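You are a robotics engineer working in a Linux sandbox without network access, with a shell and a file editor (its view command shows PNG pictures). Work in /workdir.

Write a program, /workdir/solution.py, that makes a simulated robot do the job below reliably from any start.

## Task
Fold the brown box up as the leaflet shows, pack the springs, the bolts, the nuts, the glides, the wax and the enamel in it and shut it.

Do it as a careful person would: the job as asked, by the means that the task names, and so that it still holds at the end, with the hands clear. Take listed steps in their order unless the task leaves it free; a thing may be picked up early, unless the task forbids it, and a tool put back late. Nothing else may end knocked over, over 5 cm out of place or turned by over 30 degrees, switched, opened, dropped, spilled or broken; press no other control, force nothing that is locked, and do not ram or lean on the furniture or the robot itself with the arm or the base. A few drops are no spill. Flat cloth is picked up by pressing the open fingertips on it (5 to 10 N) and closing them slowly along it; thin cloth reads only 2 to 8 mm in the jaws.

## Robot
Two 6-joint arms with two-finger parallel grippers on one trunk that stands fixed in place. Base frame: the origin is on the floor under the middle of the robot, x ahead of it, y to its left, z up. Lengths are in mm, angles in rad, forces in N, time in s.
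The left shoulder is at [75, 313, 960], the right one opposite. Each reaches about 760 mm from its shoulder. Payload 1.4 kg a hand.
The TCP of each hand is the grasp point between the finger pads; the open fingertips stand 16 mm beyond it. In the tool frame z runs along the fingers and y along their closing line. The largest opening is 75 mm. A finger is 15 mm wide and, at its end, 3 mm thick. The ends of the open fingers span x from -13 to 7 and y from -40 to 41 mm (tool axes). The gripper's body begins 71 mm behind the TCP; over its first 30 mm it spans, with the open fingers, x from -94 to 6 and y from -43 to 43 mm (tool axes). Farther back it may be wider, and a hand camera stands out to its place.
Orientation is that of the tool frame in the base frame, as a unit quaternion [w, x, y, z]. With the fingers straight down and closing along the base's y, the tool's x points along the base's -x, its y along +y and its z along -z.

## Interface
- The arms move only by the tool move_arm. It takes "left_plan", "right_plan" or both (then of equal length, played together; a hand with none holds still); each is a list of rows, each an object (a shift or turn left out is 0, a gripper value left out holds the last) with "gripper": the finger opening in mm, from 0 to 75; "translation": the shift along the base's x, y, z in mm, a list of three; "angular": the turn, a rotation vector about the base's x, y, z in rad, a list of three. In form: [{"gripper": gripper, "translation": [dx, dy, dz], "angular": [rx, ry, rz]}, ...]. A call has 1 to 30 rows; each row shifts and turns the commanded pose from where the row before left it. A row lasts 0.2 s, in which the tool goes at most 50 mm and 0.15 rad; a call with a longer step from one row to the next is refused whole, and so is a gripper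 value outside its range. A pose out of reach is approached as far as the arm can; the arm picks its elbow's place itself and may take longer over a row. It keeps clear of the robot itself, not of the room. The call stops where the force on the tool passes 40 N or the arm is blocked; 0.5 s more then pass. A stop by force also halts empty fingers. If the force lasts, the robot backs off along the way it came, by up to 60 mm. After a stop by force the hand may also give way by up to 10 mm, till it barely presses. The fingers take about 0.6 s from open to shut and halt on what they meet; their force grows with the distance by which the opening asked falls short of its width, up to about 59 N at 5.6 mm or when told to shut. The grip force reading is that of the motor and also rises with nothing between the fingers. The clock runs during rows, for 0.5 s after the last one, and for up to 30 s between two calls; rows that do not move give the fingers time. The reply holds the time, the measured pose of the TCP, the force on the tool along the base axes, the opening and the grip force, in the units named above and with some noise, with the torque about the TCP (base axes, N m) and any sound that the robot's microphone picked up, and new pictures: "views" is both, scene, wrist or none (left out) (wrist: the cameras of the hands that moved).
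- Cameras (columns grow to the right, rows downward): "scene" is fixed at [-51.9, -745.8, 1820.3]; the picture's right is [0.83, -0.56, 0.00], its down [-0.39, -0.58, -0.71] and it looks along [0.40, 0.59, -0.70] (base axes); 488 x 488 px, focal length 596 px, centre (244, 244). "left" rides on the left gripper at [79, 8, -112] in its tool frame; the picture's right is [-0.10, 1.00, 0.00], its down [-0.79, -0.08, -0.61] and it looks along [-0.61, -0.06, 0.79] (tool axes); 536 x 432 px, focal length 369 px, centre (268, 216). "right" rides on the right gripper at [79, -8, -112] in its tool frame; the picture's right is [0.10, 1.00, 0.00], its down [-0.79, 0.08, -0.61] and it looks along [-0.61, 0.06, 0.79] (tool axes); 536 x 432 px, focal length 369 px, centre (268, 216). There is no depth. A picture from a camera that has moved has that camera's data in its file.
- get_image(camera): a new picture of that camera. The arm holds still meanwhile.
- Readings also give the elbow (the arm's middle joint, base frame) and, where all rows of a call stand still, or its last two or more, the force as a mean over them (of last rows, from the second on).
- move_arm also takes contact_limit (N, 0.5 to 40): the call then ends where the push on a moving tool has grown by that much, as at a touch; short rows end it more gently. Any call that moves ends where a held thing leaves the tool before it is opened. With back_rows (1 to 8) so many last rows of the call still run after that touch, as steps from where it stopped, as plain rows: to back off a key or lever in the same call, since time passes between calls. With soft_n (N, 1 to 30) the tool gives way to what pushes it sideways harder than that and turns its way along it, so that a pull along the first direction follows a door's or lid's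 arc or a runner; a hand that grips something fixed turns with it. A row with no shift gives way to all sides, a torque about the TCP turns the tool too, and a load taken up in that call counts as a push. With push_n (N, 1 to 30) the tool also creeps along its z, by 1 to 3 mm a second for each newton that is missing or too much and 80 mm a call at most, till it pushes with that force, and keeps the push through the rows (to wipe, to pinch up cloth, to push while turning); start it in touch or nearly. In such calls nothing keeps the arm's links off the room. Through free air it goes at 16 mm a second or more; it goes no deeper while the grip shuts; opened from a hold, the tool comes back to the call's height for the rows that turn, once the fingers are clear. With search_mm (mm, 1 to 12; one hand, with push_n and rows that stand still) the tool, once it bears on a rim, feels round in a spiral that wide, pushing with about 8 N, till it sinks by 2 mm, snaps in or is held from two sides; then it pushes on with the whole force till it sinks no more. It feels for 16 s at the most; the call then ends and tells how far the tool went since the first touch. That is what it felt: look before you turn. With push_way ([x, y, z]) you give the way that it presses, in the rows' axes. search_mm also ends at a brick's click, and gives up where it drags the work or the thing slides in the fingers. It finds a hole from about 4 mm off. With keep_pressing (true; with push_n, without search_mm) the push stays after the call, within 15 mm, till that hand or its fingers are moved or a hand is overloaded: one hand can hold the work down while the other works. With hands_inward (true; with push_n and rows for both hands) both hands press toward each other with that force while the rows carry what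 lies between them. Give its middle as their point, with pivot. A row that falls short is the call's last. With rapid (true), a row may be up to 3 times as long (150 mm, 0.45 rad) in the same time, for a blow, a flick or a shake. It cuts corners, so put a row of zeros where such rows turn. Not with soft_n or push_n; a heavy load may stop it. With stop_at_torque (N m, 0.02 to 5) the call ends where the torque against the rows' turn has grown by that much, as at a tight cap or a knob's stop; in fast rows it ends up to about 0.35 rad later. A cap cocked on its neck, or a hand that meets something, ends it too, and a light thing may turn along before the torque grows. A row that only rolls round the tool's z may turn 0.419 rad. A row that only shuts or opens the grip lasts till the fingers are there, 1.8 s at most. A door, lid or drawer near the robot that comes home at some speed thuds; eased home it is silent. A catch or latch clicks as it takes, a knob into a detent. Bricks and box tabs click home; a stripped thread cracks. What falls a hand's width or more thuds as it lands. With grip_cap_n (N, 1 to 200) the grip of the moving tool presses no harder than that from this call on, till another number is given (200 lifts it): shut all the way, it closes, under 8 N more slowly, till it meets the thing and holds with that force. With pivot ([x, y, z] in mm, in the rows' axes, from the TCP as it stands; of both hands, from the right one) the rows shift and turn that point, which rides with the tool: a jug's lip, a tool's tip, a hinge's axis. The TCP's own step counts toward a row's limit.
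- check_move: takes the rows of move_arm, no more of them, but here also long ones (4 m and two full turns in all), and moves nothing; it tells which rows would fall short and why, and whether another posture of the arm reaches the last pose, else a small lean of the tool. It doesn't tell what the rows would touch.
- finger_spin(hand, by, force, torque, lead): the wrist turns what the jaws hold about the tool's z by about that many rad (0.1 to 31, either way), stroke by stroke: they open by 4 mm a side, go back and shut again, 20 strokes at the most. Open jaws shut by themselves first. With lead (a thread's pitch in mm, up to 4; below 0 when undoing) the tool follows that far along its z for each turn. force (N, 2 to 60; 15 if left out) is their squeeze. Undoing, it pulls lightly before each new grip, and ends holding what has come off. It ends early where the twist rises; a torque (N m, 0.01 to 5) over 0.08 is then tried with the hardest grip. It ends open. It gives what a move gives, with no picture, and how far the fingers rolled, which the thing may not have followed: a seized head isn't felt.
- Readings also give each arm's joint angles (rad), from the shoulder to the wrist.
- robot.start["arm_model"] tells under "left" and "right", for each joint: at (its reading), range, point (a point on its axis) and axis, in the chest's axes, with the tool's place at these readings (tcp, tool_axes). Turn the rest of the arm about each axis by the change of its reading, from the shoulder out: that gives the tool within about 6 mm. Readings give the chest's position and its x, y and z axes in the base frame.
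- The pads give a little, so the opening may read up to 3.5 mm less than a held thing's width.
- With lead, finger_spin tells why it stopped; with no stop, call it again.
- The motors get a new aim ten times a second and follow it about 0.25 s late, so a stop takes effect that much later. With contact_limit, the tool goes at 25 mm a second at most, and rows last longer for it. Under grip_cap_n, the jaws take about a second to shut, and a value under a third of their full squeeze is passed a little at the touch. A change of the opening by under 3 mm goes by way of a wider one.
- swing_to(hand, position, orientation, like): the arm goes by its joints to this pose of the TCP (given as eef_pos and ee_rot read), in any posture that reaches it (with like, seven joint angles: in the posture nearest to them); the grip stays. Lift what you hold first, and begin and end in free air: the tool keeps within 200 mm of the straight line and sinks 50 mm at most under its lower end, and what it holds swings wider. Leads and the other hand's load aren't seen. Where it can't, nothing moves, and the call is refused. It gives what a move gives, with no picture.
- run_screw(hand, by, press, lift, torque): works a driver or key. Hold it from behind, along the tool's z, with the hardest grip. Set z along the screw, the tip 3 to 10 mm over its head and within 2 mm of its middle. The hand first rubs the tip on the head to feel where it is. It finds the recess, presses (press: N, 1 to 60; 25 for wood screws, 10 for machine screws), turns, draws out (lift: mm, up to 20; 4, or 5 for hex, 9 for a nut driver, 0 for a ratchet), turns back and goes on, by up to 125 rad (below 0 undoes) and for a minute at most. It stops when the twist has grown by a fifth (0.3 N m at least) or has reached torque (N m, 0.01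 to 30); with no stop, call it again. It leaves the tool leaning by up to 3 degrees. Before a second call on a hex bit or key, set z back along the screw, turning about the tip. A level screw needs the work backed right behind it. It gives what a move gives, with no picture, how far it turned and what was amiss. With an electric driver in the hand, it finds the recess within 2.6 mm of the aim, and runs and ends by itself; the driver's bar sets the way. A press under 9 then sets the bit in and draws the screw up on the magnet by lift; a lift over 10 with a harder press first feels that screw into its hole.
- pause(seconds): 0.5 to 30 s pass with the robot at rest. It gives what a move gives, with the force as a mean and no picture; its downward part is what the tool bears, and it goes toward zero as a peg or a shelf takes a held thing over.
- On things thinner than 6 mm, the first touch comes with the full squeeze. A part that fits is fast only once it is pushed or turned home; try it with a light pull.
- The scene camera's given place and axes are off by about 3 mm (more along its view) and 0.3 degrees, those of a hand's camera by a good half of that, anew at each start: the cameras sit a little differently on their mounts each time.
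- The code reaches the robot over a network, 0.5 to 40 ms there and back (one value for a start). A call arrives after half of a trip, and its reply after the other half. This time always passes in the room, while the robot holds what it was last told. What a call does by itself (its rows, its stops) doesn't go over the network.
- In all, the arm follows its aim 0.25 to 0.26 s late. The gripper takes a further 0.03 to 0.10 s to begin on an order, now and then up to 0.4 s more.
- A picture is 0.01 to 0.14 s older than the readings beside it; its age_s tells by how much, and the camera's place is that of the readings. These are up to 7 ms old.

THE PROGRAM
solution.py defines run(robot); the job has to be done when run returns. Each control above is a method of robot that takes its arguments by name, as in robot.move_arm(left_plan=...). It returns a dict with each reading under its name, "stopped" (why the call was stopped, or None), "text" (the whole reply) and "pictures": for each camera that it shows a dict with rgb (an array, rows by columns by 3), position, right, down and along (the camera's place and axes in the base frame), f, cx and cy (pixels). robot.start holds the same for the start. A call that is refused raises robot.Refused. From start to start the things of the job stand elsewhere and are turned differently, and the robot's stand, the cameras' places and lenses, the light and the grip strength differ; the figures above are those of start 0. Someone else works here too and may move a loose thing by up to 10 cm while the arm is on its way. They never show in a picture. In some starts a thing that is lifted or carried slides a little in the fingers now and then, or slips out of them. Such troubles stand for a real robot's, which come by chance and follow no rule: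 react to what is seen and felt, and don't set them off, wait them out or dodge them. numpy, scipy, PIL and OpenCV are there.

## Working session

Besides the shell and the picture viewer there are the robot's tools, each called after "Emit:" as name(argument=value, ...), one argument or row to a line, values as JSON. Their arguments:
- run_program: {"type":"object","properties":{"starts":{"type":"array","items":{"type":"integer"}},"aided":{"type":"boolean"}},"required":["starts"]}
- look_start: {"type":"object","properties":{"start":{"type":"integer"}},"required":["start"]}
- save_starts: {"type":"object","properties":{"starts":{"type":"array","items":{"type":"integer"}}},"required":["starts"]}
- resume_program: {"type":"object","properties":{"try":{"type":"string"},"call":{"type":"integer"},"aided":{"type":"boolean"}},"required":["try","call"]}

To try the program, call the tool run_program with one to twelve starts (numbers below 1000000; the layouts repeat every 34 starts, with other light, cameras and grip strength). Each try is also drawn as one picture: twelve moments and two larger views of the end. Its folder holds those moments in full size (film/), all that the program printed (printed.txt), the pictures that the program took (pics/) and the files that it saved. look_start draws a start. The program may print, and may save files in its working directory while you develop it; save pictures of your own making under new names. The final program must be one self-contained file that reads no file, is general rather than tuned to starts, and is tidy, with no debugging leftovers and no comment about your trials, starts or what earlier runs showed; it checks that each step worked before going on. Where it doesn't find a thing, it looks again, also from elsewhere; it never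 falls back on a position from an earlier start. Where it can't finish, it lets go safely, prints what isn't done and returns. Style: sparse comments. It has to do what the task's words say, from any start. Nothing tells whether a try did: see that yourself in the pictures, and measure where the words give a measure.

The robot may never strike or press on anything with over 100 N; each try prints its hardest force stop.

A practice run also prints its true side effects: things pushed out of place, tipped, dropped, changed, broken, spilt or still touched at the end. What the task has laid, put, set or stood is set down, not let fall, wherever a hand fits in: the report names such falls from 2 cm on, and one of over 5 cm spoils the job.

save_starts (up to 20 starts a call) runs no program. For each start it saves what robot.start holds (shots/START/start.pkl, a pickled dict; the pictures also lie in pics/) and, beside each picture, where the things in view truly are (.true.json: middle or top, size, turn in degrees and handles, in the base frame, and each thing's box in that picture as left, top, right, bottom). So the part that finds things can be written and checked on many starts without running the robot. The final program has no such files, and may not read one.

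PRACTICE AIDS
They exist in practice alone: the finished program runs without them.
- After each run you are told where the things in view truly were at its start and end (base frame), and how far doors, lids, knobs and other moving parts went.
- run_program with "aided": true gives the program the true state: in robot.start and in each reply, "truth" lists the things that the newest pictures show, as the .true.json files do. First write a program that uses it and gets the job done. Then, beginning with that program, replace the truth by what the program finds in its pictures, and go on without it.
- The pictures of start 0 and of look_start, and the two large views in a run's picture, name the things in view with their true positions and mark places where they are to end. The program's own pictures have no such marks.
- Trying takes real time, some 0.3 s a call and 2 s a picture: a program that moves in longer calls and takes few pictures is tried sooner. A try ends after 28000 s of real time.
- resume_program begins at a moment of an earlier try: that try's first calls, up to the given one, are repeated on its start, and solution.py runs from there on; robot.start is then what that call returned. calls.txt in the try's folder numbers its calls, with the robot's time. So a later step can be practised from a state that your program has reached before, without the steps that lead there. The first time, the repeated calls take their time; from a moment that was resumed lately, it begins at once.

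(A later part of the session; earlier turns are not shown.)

View /tmp/m.png

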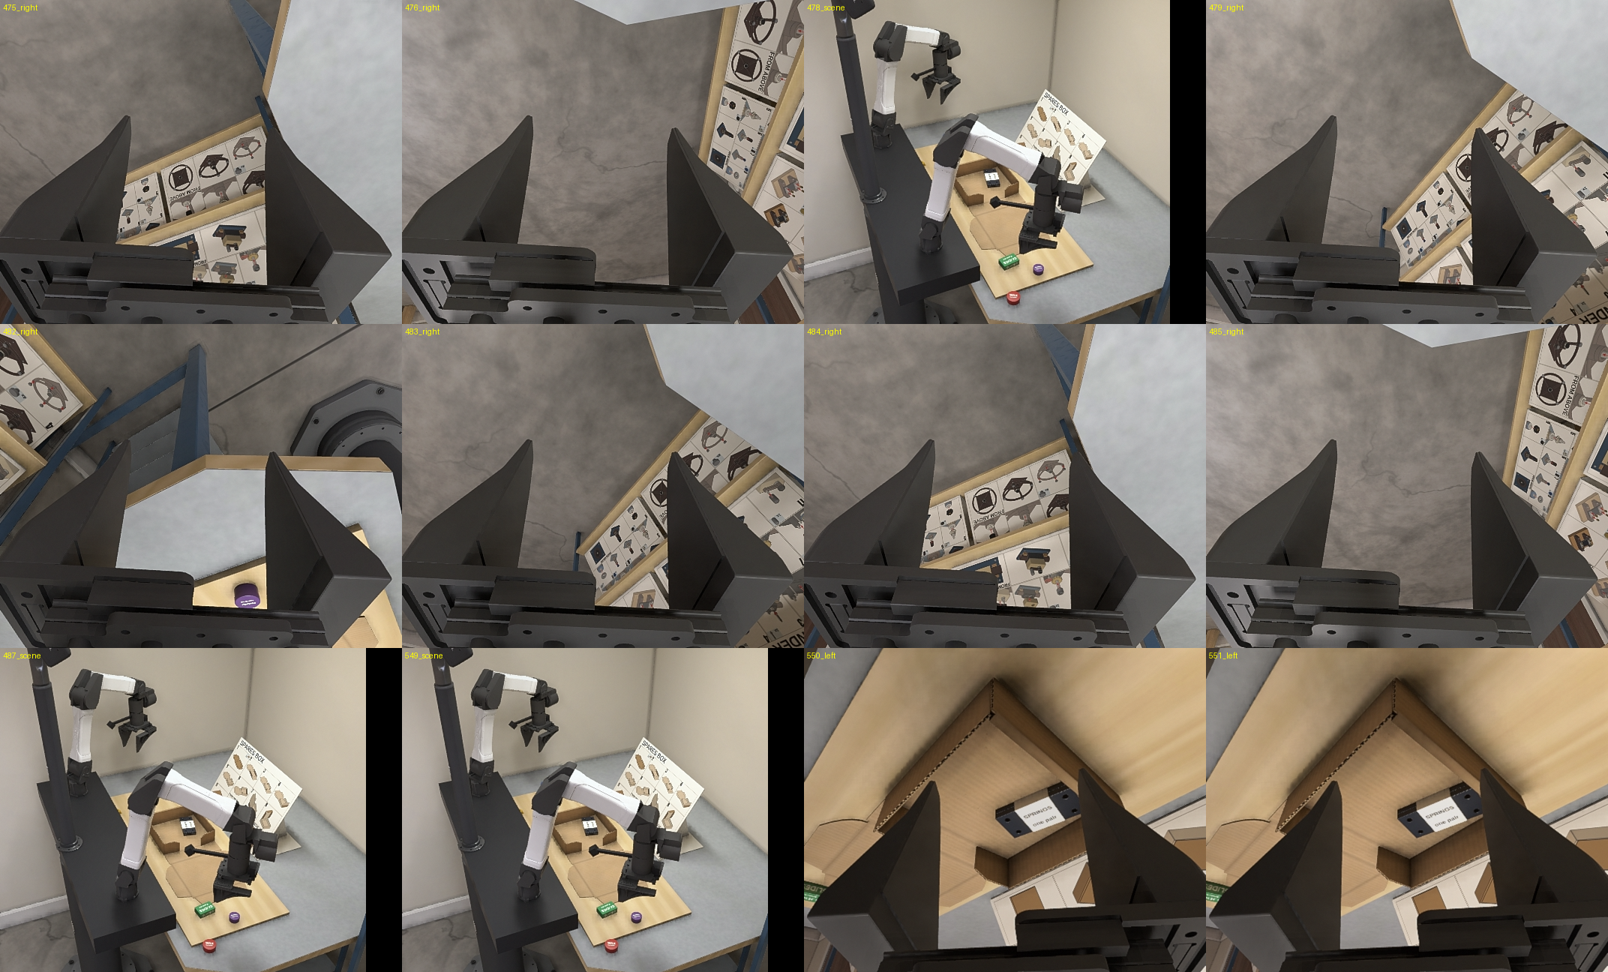

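```bash
cd /workdir; cat dev/bench.py; cat dev/main.py
```

```text
# where each hand's camera looks at the flat blank (x, y), with the hand's roll and tilt
SURVEY = {'left': ((0, 110, 0, 0), (-30, 100, 80, 0), (20, 10, 45, 15), (-40, -20, 0, 30), (30, 130, -45, 10), (-10, 60, -90, 0), (0, 200, -60, 20), (-90, 280, 0, 0), (70, 290, 0, 0)),
          'right': ((0, -270, 0, 0), (-30, -250, -80, 0), (20, -120, -45, 15), (-40, -40, 0, 30), (30, -280, 45, 10), (-10, -170, 90, 0), (0, -370, 60, 20), (-90, -440, 0, 0), (70, -450, 0, 0))}


class Bench:
    """What is known of the box and the items, how the hands get about, and how they look."""

    def __init__(self, robot):
        self.rig = Rig(robot)
        self.rig.o = vec(0, 0, BOARD_TOP)
        self.board, self.scene = (vec(2000, 0, BOARD_TOP), np.eye(3)), None
        self.angle, self.latched = dict(FLAT), set()
        self.loose, self.packed, self.tried = {}, {}, []

    def planner(self, without=None):
        items = {**{name: item.into(self.rig.o, self.rig.F) for name, item in self.loose.items() if item}, **self.packed}
        return Planner(self.rig, self.board[0], [item for name, item in items.items() if name != without])

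    def shape(self, **changes):
        return frames({**self.angle, **changes})

    def bearing(self, s, spot):
        away = self.rig.F.T @ (self.rig.F @ spot + self.rig.o - (60, 300 * SIGN[s], 0))
        return np.degrees(np.arctan2(away[1], away[0]))

    def rest_way(self, s, back=0):
        rig = self.rig
        Q = rz(np.arcsin(min(.64, (rig.wall - 385) / 390)) if s == 'left' else -.7 - back / 300)
        return Way(rig.F.T @ (vec(60, 300 * SIGN[s], 930 + back) + Q[:, 0] * 275 - rig.o), rig.F.T @ Q @ DOWN)

    def parked(self, s):
        return np.linalg.norm(self.rig.here(s).p - self.rest_way(s).p) < 25

    def park(self, s):
        if not self.parked(s):
            self.travel(s, self.rest_way(s))

    def aside(self, s, w):
        """The same pose, moved toward the arm's own side of the table."""
        rig = self.rig
        p = rig.F @ w.p + rig.o - (60, 300 * SIGN[s], 0)
        shift = SIGN[s] * np.clip(-SIGN[s] * p[1] - 40, 0, 150)
        yaw = np.arctan2(p[1] + shift, p[0]) - np.arctan2(p[1], p[0])
        return w.but(p=w.p + rig.F[1] * shift, R=rz(yaw) @ w.R)

    def passing(self, s, w):
        """A pose on the way, drawn toward the middle of the arm's reach till it is clear of the stand, the wall and the leaflet."""
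        radius = np.hypot(*(self.rig.F @ w.p + self.rig.o)[:2] - (60, 300 * SIGN[s]))
        planner, inward = self.planner(), level(self.bearing(s, w.p)) * np.sign(340 - radius)
        return max((w.by(inward * mm) for mm in (0, 20, 40, 60)), key=lambda v: min(12, planner.room(s, v, {})[0]))

    def above(self, s, w, height):
        """The pose raised to a height, and drawn in a little if the arm would be stretched out there."""
        ways = [w.by(UP * max(0, height - w.p[2]) - level(self.bearing(s, w.p)) * mm) for mm in (0, 5, 10, 15, 20)]
        return next((v for v in ways if self.rig.joints(s, v, 1)[2] > .02), ways[0])

    def travel(self, s, w, height=100, **kw):
        """Up, across (by the arm's own side if the other arm is in the way) and on to a pose above w."""
        rig = self.rig
        start, end = self.above(s, rig.here(s), height), self.above(s, w.slack().but(p=w.tcp() + w.R @ TIP, at=TIP), height)
        for a, b in ((start, end), (self.aside(s, start), self.aside(s, end))):
            q0, q1 = rig.joints(s, a)[0], rig.joints(s, b)[0]
            n = int(abs(q1 - q0).max() / .25) + 1
            ways = [start, a]
            for k in range(1, n):
                p, R = fk(s, q0 + (q1 - q0) * k / n)
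                p = rig.F.T @ (p + R @ TIP - rig.o)
                ways.append(self.passing(s, Way((*p[:2], a.p[2] + (b.p[2] - a.p[2]) * k / n), rig.F.T @ R, w.grip)))
            ways += [b, end]
            gaps = [ball_gap(arm_balls(s, rig.joints(s, v, 1)[0]), rig.balls(OTHER[s])) for v in ways]
            if min(gaps) > min(gaps[0], gaps[-1], 60) - 2:
                break
        return rig.go({s: [v for v, u in zip(ways, ways[1:] + [None]) if v is not u]}, **kw)

    def scene_view(self, screens=()):
        return View(self.rig.last['pictures']['scene'], *self.scene, (1, .05), [self.rig.balls(s) for s in SIGN], screens)

    def look_at(self, s, spot, roll=0, tilt=0, at=(-18, 0, 139)):
        """Takes a hand's camera to where it sees a spot, as near to the given roll and tilt as it can, for a picture."""
        bearing, placed = self.bearing(s, spot), self.shape()
        options = []
        for lean in (-20, 0, 10, 20, 30, 40):
            for more in (0, -30, 30, -60, 60, -90, 90):
                R = swivel(np.cross(level(bearing), UP), lean) @ aim(-UP, level(bearing + 180 + roll + more))
                w = Way(spot, R, 75, at=at)
                w = Way(w.tcp() + R @ TIP, R, 75)
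                w = w.by(UP * max(0, 100 - w.p[2]))
                options.append((abs(lean - tilt) / 8 + abs(more) / 20, s, [(w, placed)], w))
        for *_, w in self.planner().best(options)[:1]:
            self.park(OTHER[s])
            if self.travel(s, w, rest=4, views='wrist'):
                return Shot(self.rig, s)

    def survey(self):
        """Finds the blank, calibrates the cameras and the arms on it, and finds the items."""
        rig = self.rig
        if 'scene' not in rig.last['pictures']:
            rig.snap(SIGN, 'scene')
        self.scene = camera_pose(rig.last['pictures']['scene'])
        for tries in range(5):
            views = [self.scene_view()]
            found = find_blank(views[0])
            if found:
                rig.wall = found[0][0][1] + 525
                if tries:
                    break
            for s in SIGN:
                self.travel(s, self.rest_way(s, 40 * tries).but(grip=75))
            rig.snap(SIGN, 'scene')
        else:
            raise Trouble('the blank is not to be seen')
        self.board, (rig.o, rig.F), edges = found
        self.scene = views[0].c, views[0].R
        for s in SIGN:
            for shift in (0, 25, -25):
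                shots = [self.look_at(s, vec(x + shift, y - abs(shift) * SIGN[s], 0), roll, tilt) for x, y, roll, tilt in SURVEY[s]]
                shots = [shot for shot in shots if shot]
                x, agree = calibrate(shots, rig.o, rig.F, edges)
                if agree >= 6:
                    break
            else:
                raise Trouble(f'the {s} camera does not make out the blank')
            rig.cal[s] = x
            views += [shot.view(x) for shot in shots[-4:]]
            self.park(s)
        self.loose = {name: find_item(name, views, self.board, rig.o) for name in ITEMS}

    def look(self, s, *guesses, loaded=False):
        """Updates the box's place and crease angles from the cameras, trusting that of hand s most.

        Each guess names creases that may have turned far, with their ranges; the one that fits best is taken."""
        rig = self.rig
        hands = [s] + [OTHER[s]] * (not self.parked(OTHER[s]))
        rig.snap(hands, 'both')
        views = [Shot(rig, hand, loaded or hand != s).view(rig.cal[hand], (.4, .12) if hand == s else (1.5, .4)) for hand in hands] + [self.scene_view()]

        def best(stray):
            found = []
            for loose in guesses or [{}]:
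                free = [name for name, deg in self.angle.items() if (abs(deg) > 5 or PARTS[name][0] in loose) and name not in self.latched]
                found.append(Sighting(views, rig.o, rig.F, self.angle, loose, free, stray))
            return max(found, key=lambda seen: seen.points * (1.5 - .5 / max(seen.share, .1)))
        seen = best(7)
        if seen.share < .72:
            wide = best(26)
            seen = wide if wide.points > seen.points * 1.12 else seen
        if seen.points < 40 or seen.share < .36:
            print('  lost', seen.points, seen.share)  #D
            raise Trouble('the box is not to be made out')
        rig.o, rig.F, self.angle = seen.o, seen.F, seen.angle
        report(self, seen, seen.support)  #D
        return seen

    def seek_box(self, *guesses):
        """Finds the box afresh, with both hands out of the way."""
        rig = self.rig
        for s in SIGN:
            self.park(s)
        rig.snap(SIGN, 'scene')
        rig.o, rig.F = find_box(self.scene_view(), rig.o, rig.F, self.angle)
        print('  seek', rig.o - self.board[0], np.degrees(log(rig.F)[2]))  #D
        self.look_at('left', vec(-40, 60, 0), 0, 15, (-35, 0, 150))
        self.look('left', *guesses)


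def run(robot):
    job = Folder(robot)
    begin(job)  #D
    steps = [('finding the things', job.take_stock), ('the side walls', job.fold_sides), ('the ears', job.fold_ears),
             ('the front wall', job.fold_front), ('packing', job.fill), ('the wings and the flap', job.fold_lid_flaps), ('shutting the lid', job.close)]
    try:
        while steps:
            stage(job, len(steps))  #D
            job.persist(steps[0][1])
            steps.pop(0)
    except Exception as why:
        crashed(why)  #D
        print(f'Not done: {", ".join(label for label, _ in steps)} ({why})')
    with suppress(Trouble, robot.Refused):
        job.withdraw()
    peek(job, 'left', 'end'), stage(job, 0)  #D
```

View /workdir/runs/062_start37/film.png

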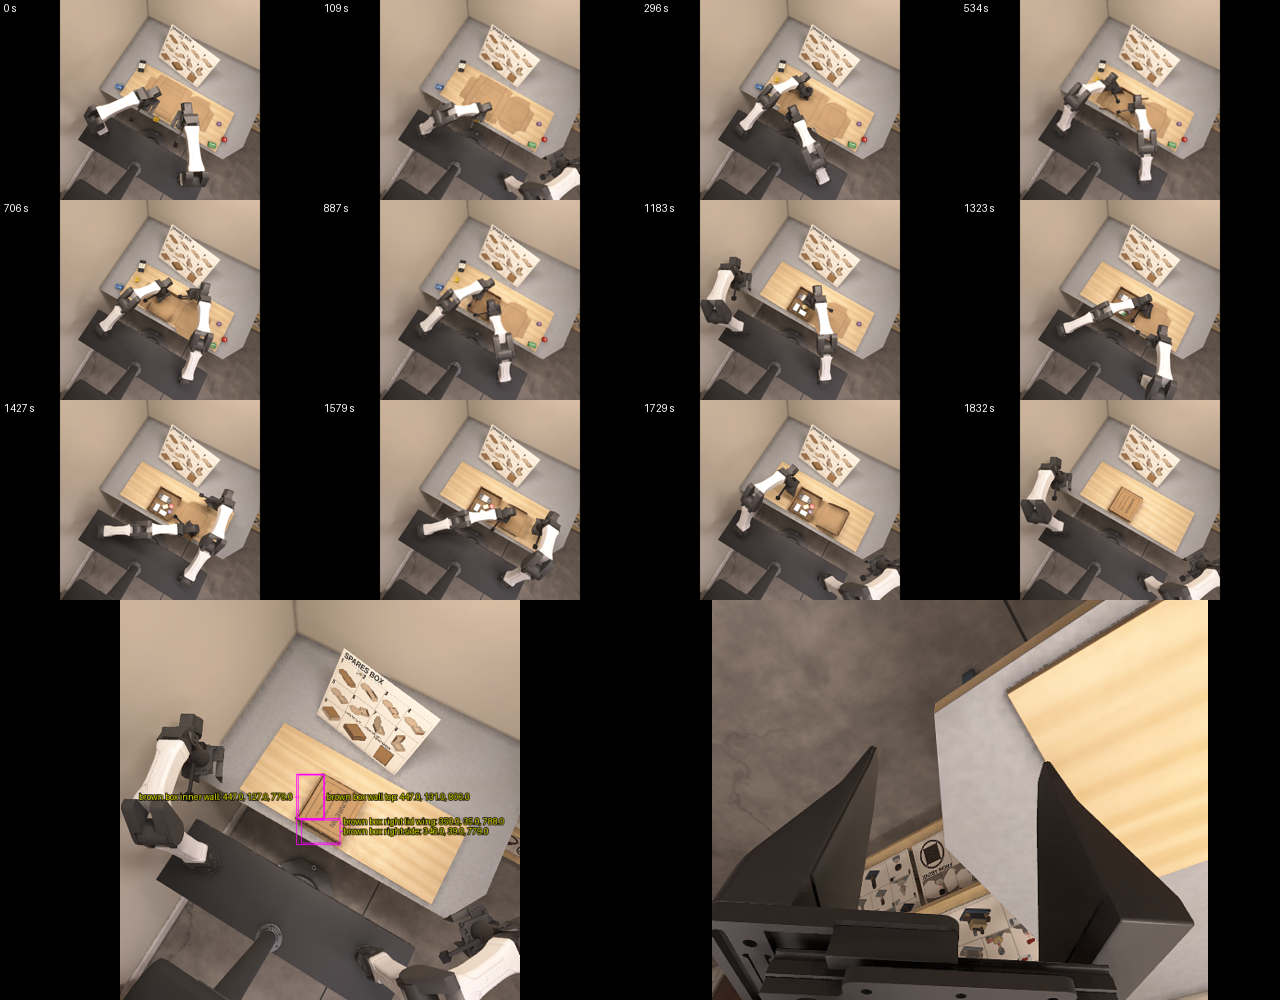

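View /workdir/runs/062_start66/film.png

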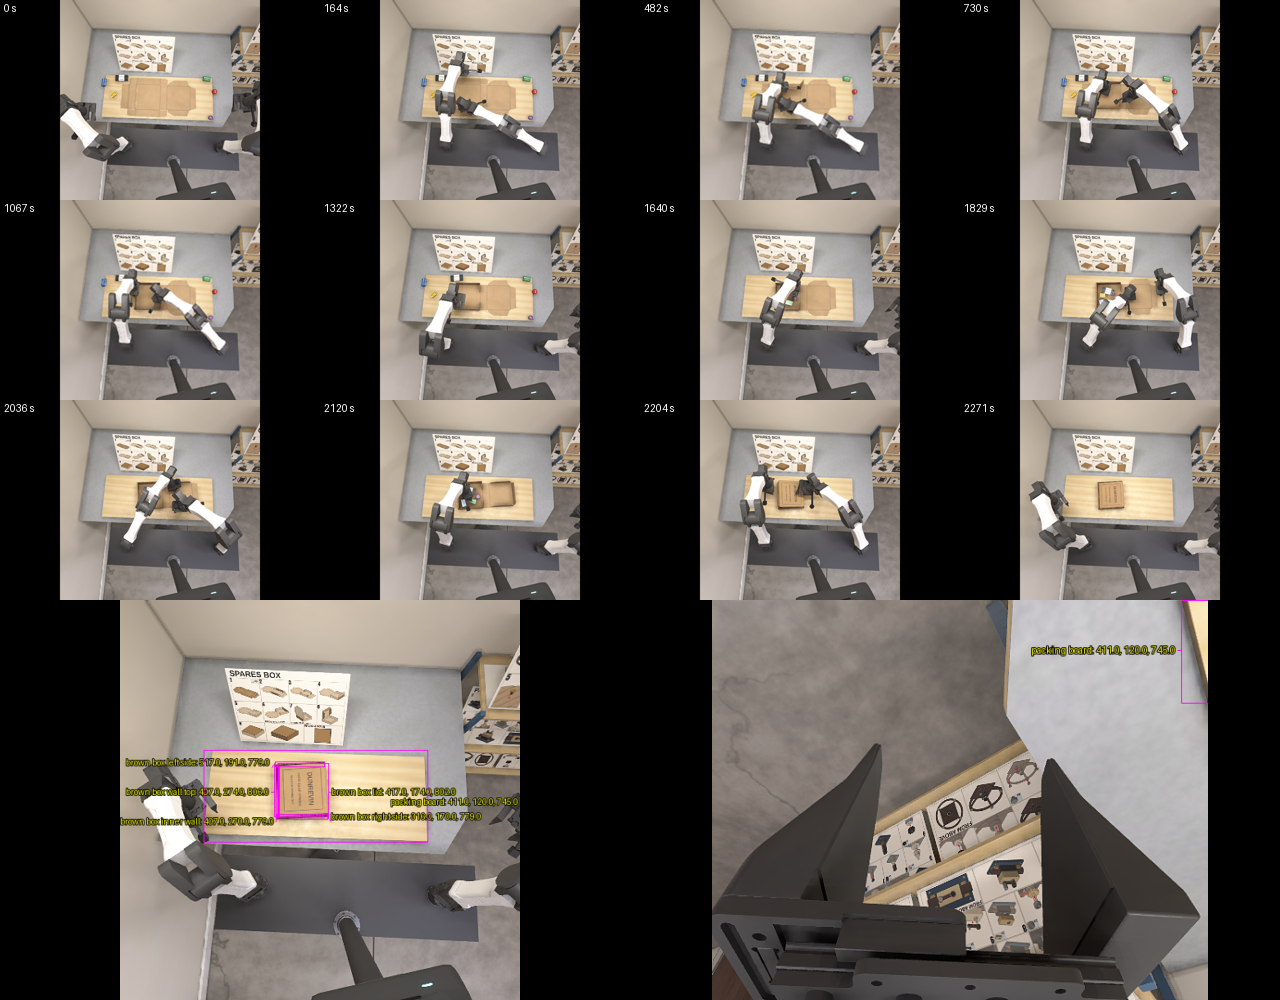

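```bash
cd /workdir; ls runs/062_start37/pics | grep png | sort -n | tail -26 | tr '\n' ' '; tail -42 runs/062_start37/calls.txt | tr '\n' ';'; echo; sed -n '/def lid_angle/,$p' dev/fold.py; python3 - <<'E'
from PIL import Image, ImageDraw
import os
fs=sorted([f for f in os.listdir('runs/062_start37/pics') if f.endswith('png')],key=lambda f:int(f.split('_')[0]))[-16:]
W=Image.new('RGB',(536*4,440*4))
for i,n in enumerate(fs):
    im=Image.open(f'runs/062_start37/pics/{n}').convert('RGB'); ImageDraw.Draw(im).text((4,4),n,fill=(255,255,0)); W.paste(im,(536*(i%4),440*(i//4)))
W.resize((1608,1320)).save('/tmp/m.png')
E
```

```text
643_scene.png 652_left.png 652_right.png 652_scene.png 672_left.png 672_right.png 672_scene.png 691_left.png 691_right.png 691_scene.png 695_left.png 695_scene.png 704_left.png 704_right.png 704_scene.png 716_left.png 716_scene.png 730_left.png 730_right.png 730_scene.png 734_left.png 734_right.png 734_scene.png 743_left.png 745_left.png 745_scene.png 663 1694.2 s move_arm;664 1698.0 s move_arm;665 1703.8 s move_arm;666 1712.3 s pause;667 1714.7 s move_arm;668 1716.2 s move_arm;669 1717.6 s move_arm;670 1723.2 s move_arm;671 1725.5 s move_arm;672 1728.5 s move_arm;673 1729.3 s move_arm;674 1730.7 s move_arm;675 1732.2 s move_arm;676 1733.4 s move_arm;677 1734.5 s move_arm;678 1737.5 s move_arm;679 1740.7 s move_arm;680 1743.0 s move_arm;681 1747.6 s move_arm;682 1752.2 s move_arm;683 1754.9 s move_arm;684 1757.7 s move_arm;685 1760.8 s move_arm;686 1763.0 s move_arm;687 1763.8 s move_arm;688 1766.9 s move_arm;689 1770.7 s move_arm;690 1774.0 s move_arm;691 1774.8 s move_arm;692 1777.3 s move_arm;693 1780.2 s move_arm;694 1783.0 s move_arm;695 1788.7 s move_arm;696 1809.3 s pause;697 1813.2 s move_arm;698 1817.0 s move_arm;699 1818.3 s move_arm;700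 1820.9 s move_arm;701 1826.5 s pause;702 1827.2 s move_arm;703 1828.8 s move_arm;704 1832.0 s move_arm;
    def lid_angle(self):
        """How far the lid's end has come round; 180 is shut."""
        _, y, z = crease(self.angle, 'flap')[0]
        return (np.degrees(np.arctan2(z - 54.6, -96.6 - y)) + 90) % 360 - 90

    def shut_lid(self):
        """Pushes the lid up and over with one finger while the other comes to back the box."""
        rig, s = self.rig, 'right'
        held, R0, cloud = self.on_front_wall()
        low = np.clip(self.lid_angle() - 8, 11, 16)

        def options():
            for place, facing, lean in product((0, -20, 20), (1, -1), (0, -12, 12, -24, 24)):
                def way(deg, f=1, x=held.p[0] + place, R0=ry(np.radians(lean)) @ aim(-UP, (facing, 0, 0))):
                    reach, grip = np.interp(deg, (45, 110), (165, 60)), 8 * round(np.interp(deg, (50, 110), (0, 9)))
                    R = rx(np.radians(np.interp(deg, (15, 50, 158, 180), (48, 37, 37, 22)))) @ R0
                    placed = self.shape(back=min(deg, 90), lid=max(deg - 90, 0))
                    return touching(placed, 'lid', (x, -149.7 - reach), R, f * 200 / (reach + 53 * (deg < 90)), grip=grip)
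                cramped = rig.joints(s, way(low, 0).by((0, -45, 40)), 1)[2] < 0
                yield abs(lean) / 6 + abs(place) / 10 + 5 * cramped, s, [(way(deg), {}) for deg in (low, 60, 90, 120, 160, 180)], way
        way = self.best_beside(options(), cloud, clear_of_tip=0)
        self.back_box(held)
        first, tip = way(low, 0), rig.here('left', held.at, True).p
        self.travel(s, first.by(-Y * 45), height=80, grip_cap_n=60)
        rig.go({s: [first.by(-Y * 45), first]}, step=20, rest=2)
        for a, b in ((low, 50), (50, 110), (110, 135), (135, 147)):
            moved = rig.go({s: [way(deg) for deg in np.linspace(a, b, 10)[1:]]}, step=15, rest=2)
            rig.show(f'{b}', s), rig.show(f'{b}', 'left')  #D
            rig.o = rig.o + rig.F @ Y * max(0, rig.here('left', held.at, True).p[1] - tip[1] - 2)
            if not moved or rig.push(s, way(b).at) @ unit(way(b).force) > 16:
                raise Trouble('the lid does not come over')
        self.tuck(way, held, R0)

    def back_box(self, held):
        """Sets the left hand on the narrow top of the front wall, and sees that it has not slipped off."""
        w = held
        for _ in range(3):
            self.hold('left', w)
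            self.rig.show('backed', 'left')  #D
            _, across, sunk = self.rig.here('left', held.at, True).p - held.p
            if abs(across) < 8 and sunk > -6:
                return
            self.unhold('left', w)
            self.travel('left', w, rest=2)
            self.look('left')
            w = w.by(-Y * np.sign(across) * 3)
        raise Trouble('the finger slips off the front wall')

    def tuck(self, way, held, R0):
        """The left hand pushes the flap in behind the front wall as the right lowers the lid, then presses the lid home."""
        rig, ahead = self.rig, 0

        def finger(deg, f, out=0):
            hinge = crease({**self.angle, 'back': 90, 'lid': deg - 90}, 'flap')[0]
            return Way((held.p[0], hinge[1] + 1.5 + out, hinge[2] - 26), rx(np.radians(-10)) @ R0, 0, (0, -f, 0), (lowest_corner(R0), -np.sign(R0[1, 1]) * 3, 16))

        def both(deg, f, out=0, **kw):
            w = way(deg - ahead)
            if not rig.go({'left': finger(deg, f, out), 'right': w.but(force=w.force + (0, f, 0))}, **kw):
                raise Trouble('a hand was stopped')
            rig.show(f'{deg}', 'right'), rig.show(f'{deg}', 'left')  #D

        def gauge(deg):
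            self.angle.update(back=90, lid=deg - 90)
            if self.look('left', {'lid': (deg - 102, deg - 78), 'flap': (50, 116)}, loaded=True).share < .5:
                raise Trouble('the lid has not come over')
            return .7 * np.clip(self.lid_angle() - deg, -4, 4)
        rig.go({'left': [held.slack(), held.slack().by((0, 25, 8)), finger(159, 0, 45)]}, step=8, rest=1)
        both(159, 0, 45, step=3, rest=3)
        ahead += gauge(159)
        both(160, 1, 18, step=5, rest=1)
        both(160, 7, step=4, rest=4)
        both(165, 7, step=2, rest=3)
        ahead += max(gauge(165), -2)
        both(168.5, 7, step=2, rest=3)
        both(169.5, 0, 25, step=6, rest=2)
        peek(self, 'left', 'lid')  #D
        w = way(179 - ahead, 2)
        rig.go({'right': [way(175 - ahead, 2), w]}, step=2, rest=3)
        rig.show('shut', 'right')  #D
        peek(self, 'left', 'lid')  #D
        press = Way((held.p[0], 70, 55.5), R0, 0, (0, 0, -4))
        rig.go({'left': [finger(169.5, 0, 25).by(UP * 25), press.slack().by(UP * 25), press]}, step=5, rest=3)
        rig.show('press', 'left')  #D
        rig.wait(20)
        rig.go({'right': [w.slack(), w.slack().by((0, -15, 15)), w.slack().by((0, -60, 80))]}, step=8)
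        self.park('right')
        rig.go({'left': press.slack().by(UP * 20)}, step=8)
        self.angle.update(back=89, lid=91, flap=88)
        self.look_at('left', vec(0, 60, 55), 0, 15, (-35, 0, 150))
        rig.wait(5)
        self.look('left', {}, {'lid': (50, 98)})
        if self.contents_show():
            self.angle.update(back=55, lid=50, flap=75)
            self.look('left', *ranges('lid')[:-1])

    def contents_show(self):
        rig = self.rig
        views = Shot(rig, 'left').view(rig.cal['left']), self.scene_view()
        places = [place for view in views for name in HUES for place, *_ in outlines(view, name, self.board, BOARD_TOP + 20)]
        return any(abs((place - rig.o) @ rig.F).max() < 85 for place in places)

    def stand_up(self, *names):
        """Raises flaps, then bends them till they stay upright."""
        for again in range(4):
            for name in names:
                if self.angle[name] <= 8:
                    self.attempt(name, self.raise_edge, name, BENDS[name][0])
            for name in names:
                if 8 < self.angle[name] < BENDS[name][2] - 3 and (again > 1 or min(self.angle[other] for other in names) > 8):
                    self.attempt(name, self.fold_over, name, *BENDS[name])
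        for name in names:
            if self.angle[name] < BENDS[name][2] - 14:
                raise Trouble(f'the {name} does not stay up')

    def in_the_way(self, item, shift, yaw):
        """Whether the box, slid and turned, would push an item."""
        foot = item.skin() * (1, 1, 0) + UP * 1.5
        on_lid = within(PARTS['lid'][3], item.c[None])[0]
        return not on_lid and min(panel_gap((foot - shift * k) @ swivel(UP, yaw * k), self.shape()) for k in (.25, .5, .75, 1)) < 4

    def slide_box(self, shift, yaw):
        """Drags the box by a finger on its floor; to turn it, a second finger goes on the lid."""
        rig, planner, hands, taken = self.rig, self.planner(), {}, None

        def moved(w, k):
            return w.but(p=swivel(UP, yaw * k) @ w.p + shift * k, R=swivel(UP, yaw * k) @ w.R)
        floor = vec((-60, -85, 3), (-20, -60, 3), (0, -20, 3), (0, -125, 3))[:3 + bool(self.packed)]
        for sides, spots in ((['left'], floor), (['right'], grid((-50, 0, 50), (-290,), (3,)))) if yaw else ((SIGN, floor),):
            offers = [(min(room, planner.room(s, moved(w, 1), {}, beside=taken)[0]) - lean, s, w, cloud)
                      for s in sides for room, lean, w, cloud in planner.holds(s, spots, [self.shape()], 8)]
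            if not offers:
                raise Trouble('no room to slide the box')
            _, s, hands[s], taken = max(offers, key=lambda offer: offer[0])
        for s in SIGN:
            if yaw or s not in hands:
                self.park(s)
        for s, w in hands.items():
            self.press(s, w)
        start, pull = {s: rig.here(s, w.at, True) for s, w in hands.items()}, {s: vec(0, 0, 0) for s in hands}
        length = max(np.linalg.norm(moved(w, 1).p - w.p) for w in hands.values())
        for k in np.linspace(0, 1, int(length / 9) + 3)[1:]:
            rig.go({s: moved(w, k).but(force=w.force + pull[s]) for s, w in hands.items()}, step=3, rest=2)
            for s, w in hands.items():
                pull[s] += (moved(start[s], k).p - rig.here(s, w.at, True).p) * (.2, .2, 0)
                pull[s] *= min(1, 8 / max(np.linalg.norm(pull[s]), .1))
                rig.show(f'drag {pull[s]}', s)  #D
        ends = {s: moved(w, 1).but(p=(*rig.here(s, w.at, True).p[:2], 3)).slack() for s, w in hands.items()}
        rig.go({s: [w, w.by(UP * 15)] for s, w in ends.items()}, step=8, rot=.05)
        Q = swivel(UP, yaw)
        rig.o, rig.F = rig.o + rig.F @ ((ends[s].p - Q @ start[s].p) * (1, 1, 0)), rig.F @ Q

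    def draw_near(self, slack):
        """Slides the box to where the arms reach all of it, square to the board, if it is off by more than the slack. What is in its way is set aside first."""
        rig, ((x, y, z), square) = self.rig, self.board
        home = vec(np.clip(np.interp(y, (100, 170), (432, 404)), x - 64, max(x, 356)), y, z) + self.leeway
        for _ in range(2):
            shift, yaw = (home - rig.o) @ rig.F, np.degrees(log(rig.F.T @ square)[2])
            if np.linalg.norm(shift) < slack and abs(yaw) < 7:
                return
            yaw *= abs(yaw) > 4
            print('  plan slide', shift, round(yaw, 1))  #D
            for name, item in self.loose.items():
                if item and self.in_the_way(item.into(rig.o, rig.F), shift, yaw):
                    self.carry(name, LAY_BY['left' if item.c[1] > 0 else 'right'], lambda item, _: not self.in_the_way(item, shift, yaw))
            self.move_box(shift, yaw)

    def move_box(self, shift, yaw):
        self.slide_box(shift, yaw)
        self.seek_box()
        for name, item in self.loose.items():
            if item and panel_gap(item.into(self.rig.o, self.rig.F).skin(), self.shape()) < 6:
                self.locate(name)

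    def fold_sides(self):
        """The side with the least room for the hands goes first."""
        self.draw_near(34)
        self.stand_up(*(('near', 'far') if self.rig.o[0] < 425 else ('far', 'near')))

    def fold_ears(self):
        for more, upright in ((0, 87), (3, 85), (6, 84), (6, 84)):
            for name in EARS:
                if self.angle[name] < 77:
                    self.draw_near(38)
                    self.attempt(name, self.fold_ear, name, 142 + more)
            for side in ('far', 'near'):
                if self.angle[side] < upright and max(self.angle[f'{side} {end} ear'] for end in ('front', 'back')) > 60:
                    self.attempt(side, self.seat_side, side)
                elif self.angle[side] < 72:
                    self.stand_up(side)
        for name in EARS:
            if self.angle[name] < 60:
                raise Trouble(f'the {name} does not stay in')

    def fold_front(self):
        for again in range(4):
            for side in ('far', 'near'):
                if again and self.angle[side] < 86:
                    self.attempt(side, self.seat_side, side)
            if self.angle['front'] <= 7:
                self.attempt('front', self.raise_edge, 'front', (140, 115), 36, 6)
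            if self.angle['front'] > 7:
                self.attempt('front', self.roll_front)
            if self.locked():
                self.angle.update({'front': 90, 'top': 88, 'inner': 92, 'near': 89, 'far': 89, 'near front ear': 90, 'far front ear': 90})
                self.latched = {'front', 'top', 'inner', 'near', 'far', 'near front ear', 'far front ear'}
                return
        raise Trouble('the front wall does not lock')

    def fill(self):
        self.leeway = vec(0, 0, 0)
        self.draw_near(20)
        self.pack_all()

    def fold_lid_flaps(self):
        self.draw_near(45)
        self.stand_up('far wing', 'near wing', 'flap')

    def close(self):
        for _ in range(5):
            if self.lid_angle() < 0:
                self.attempt('back', self.lift_lid)
            if self.lid_angle() >= 0:
                self.attempt('lid', self.shut_lid)
            if self.lid_angle() > 176:
                return
        raise Trouble('the lid does not stay shut')
```

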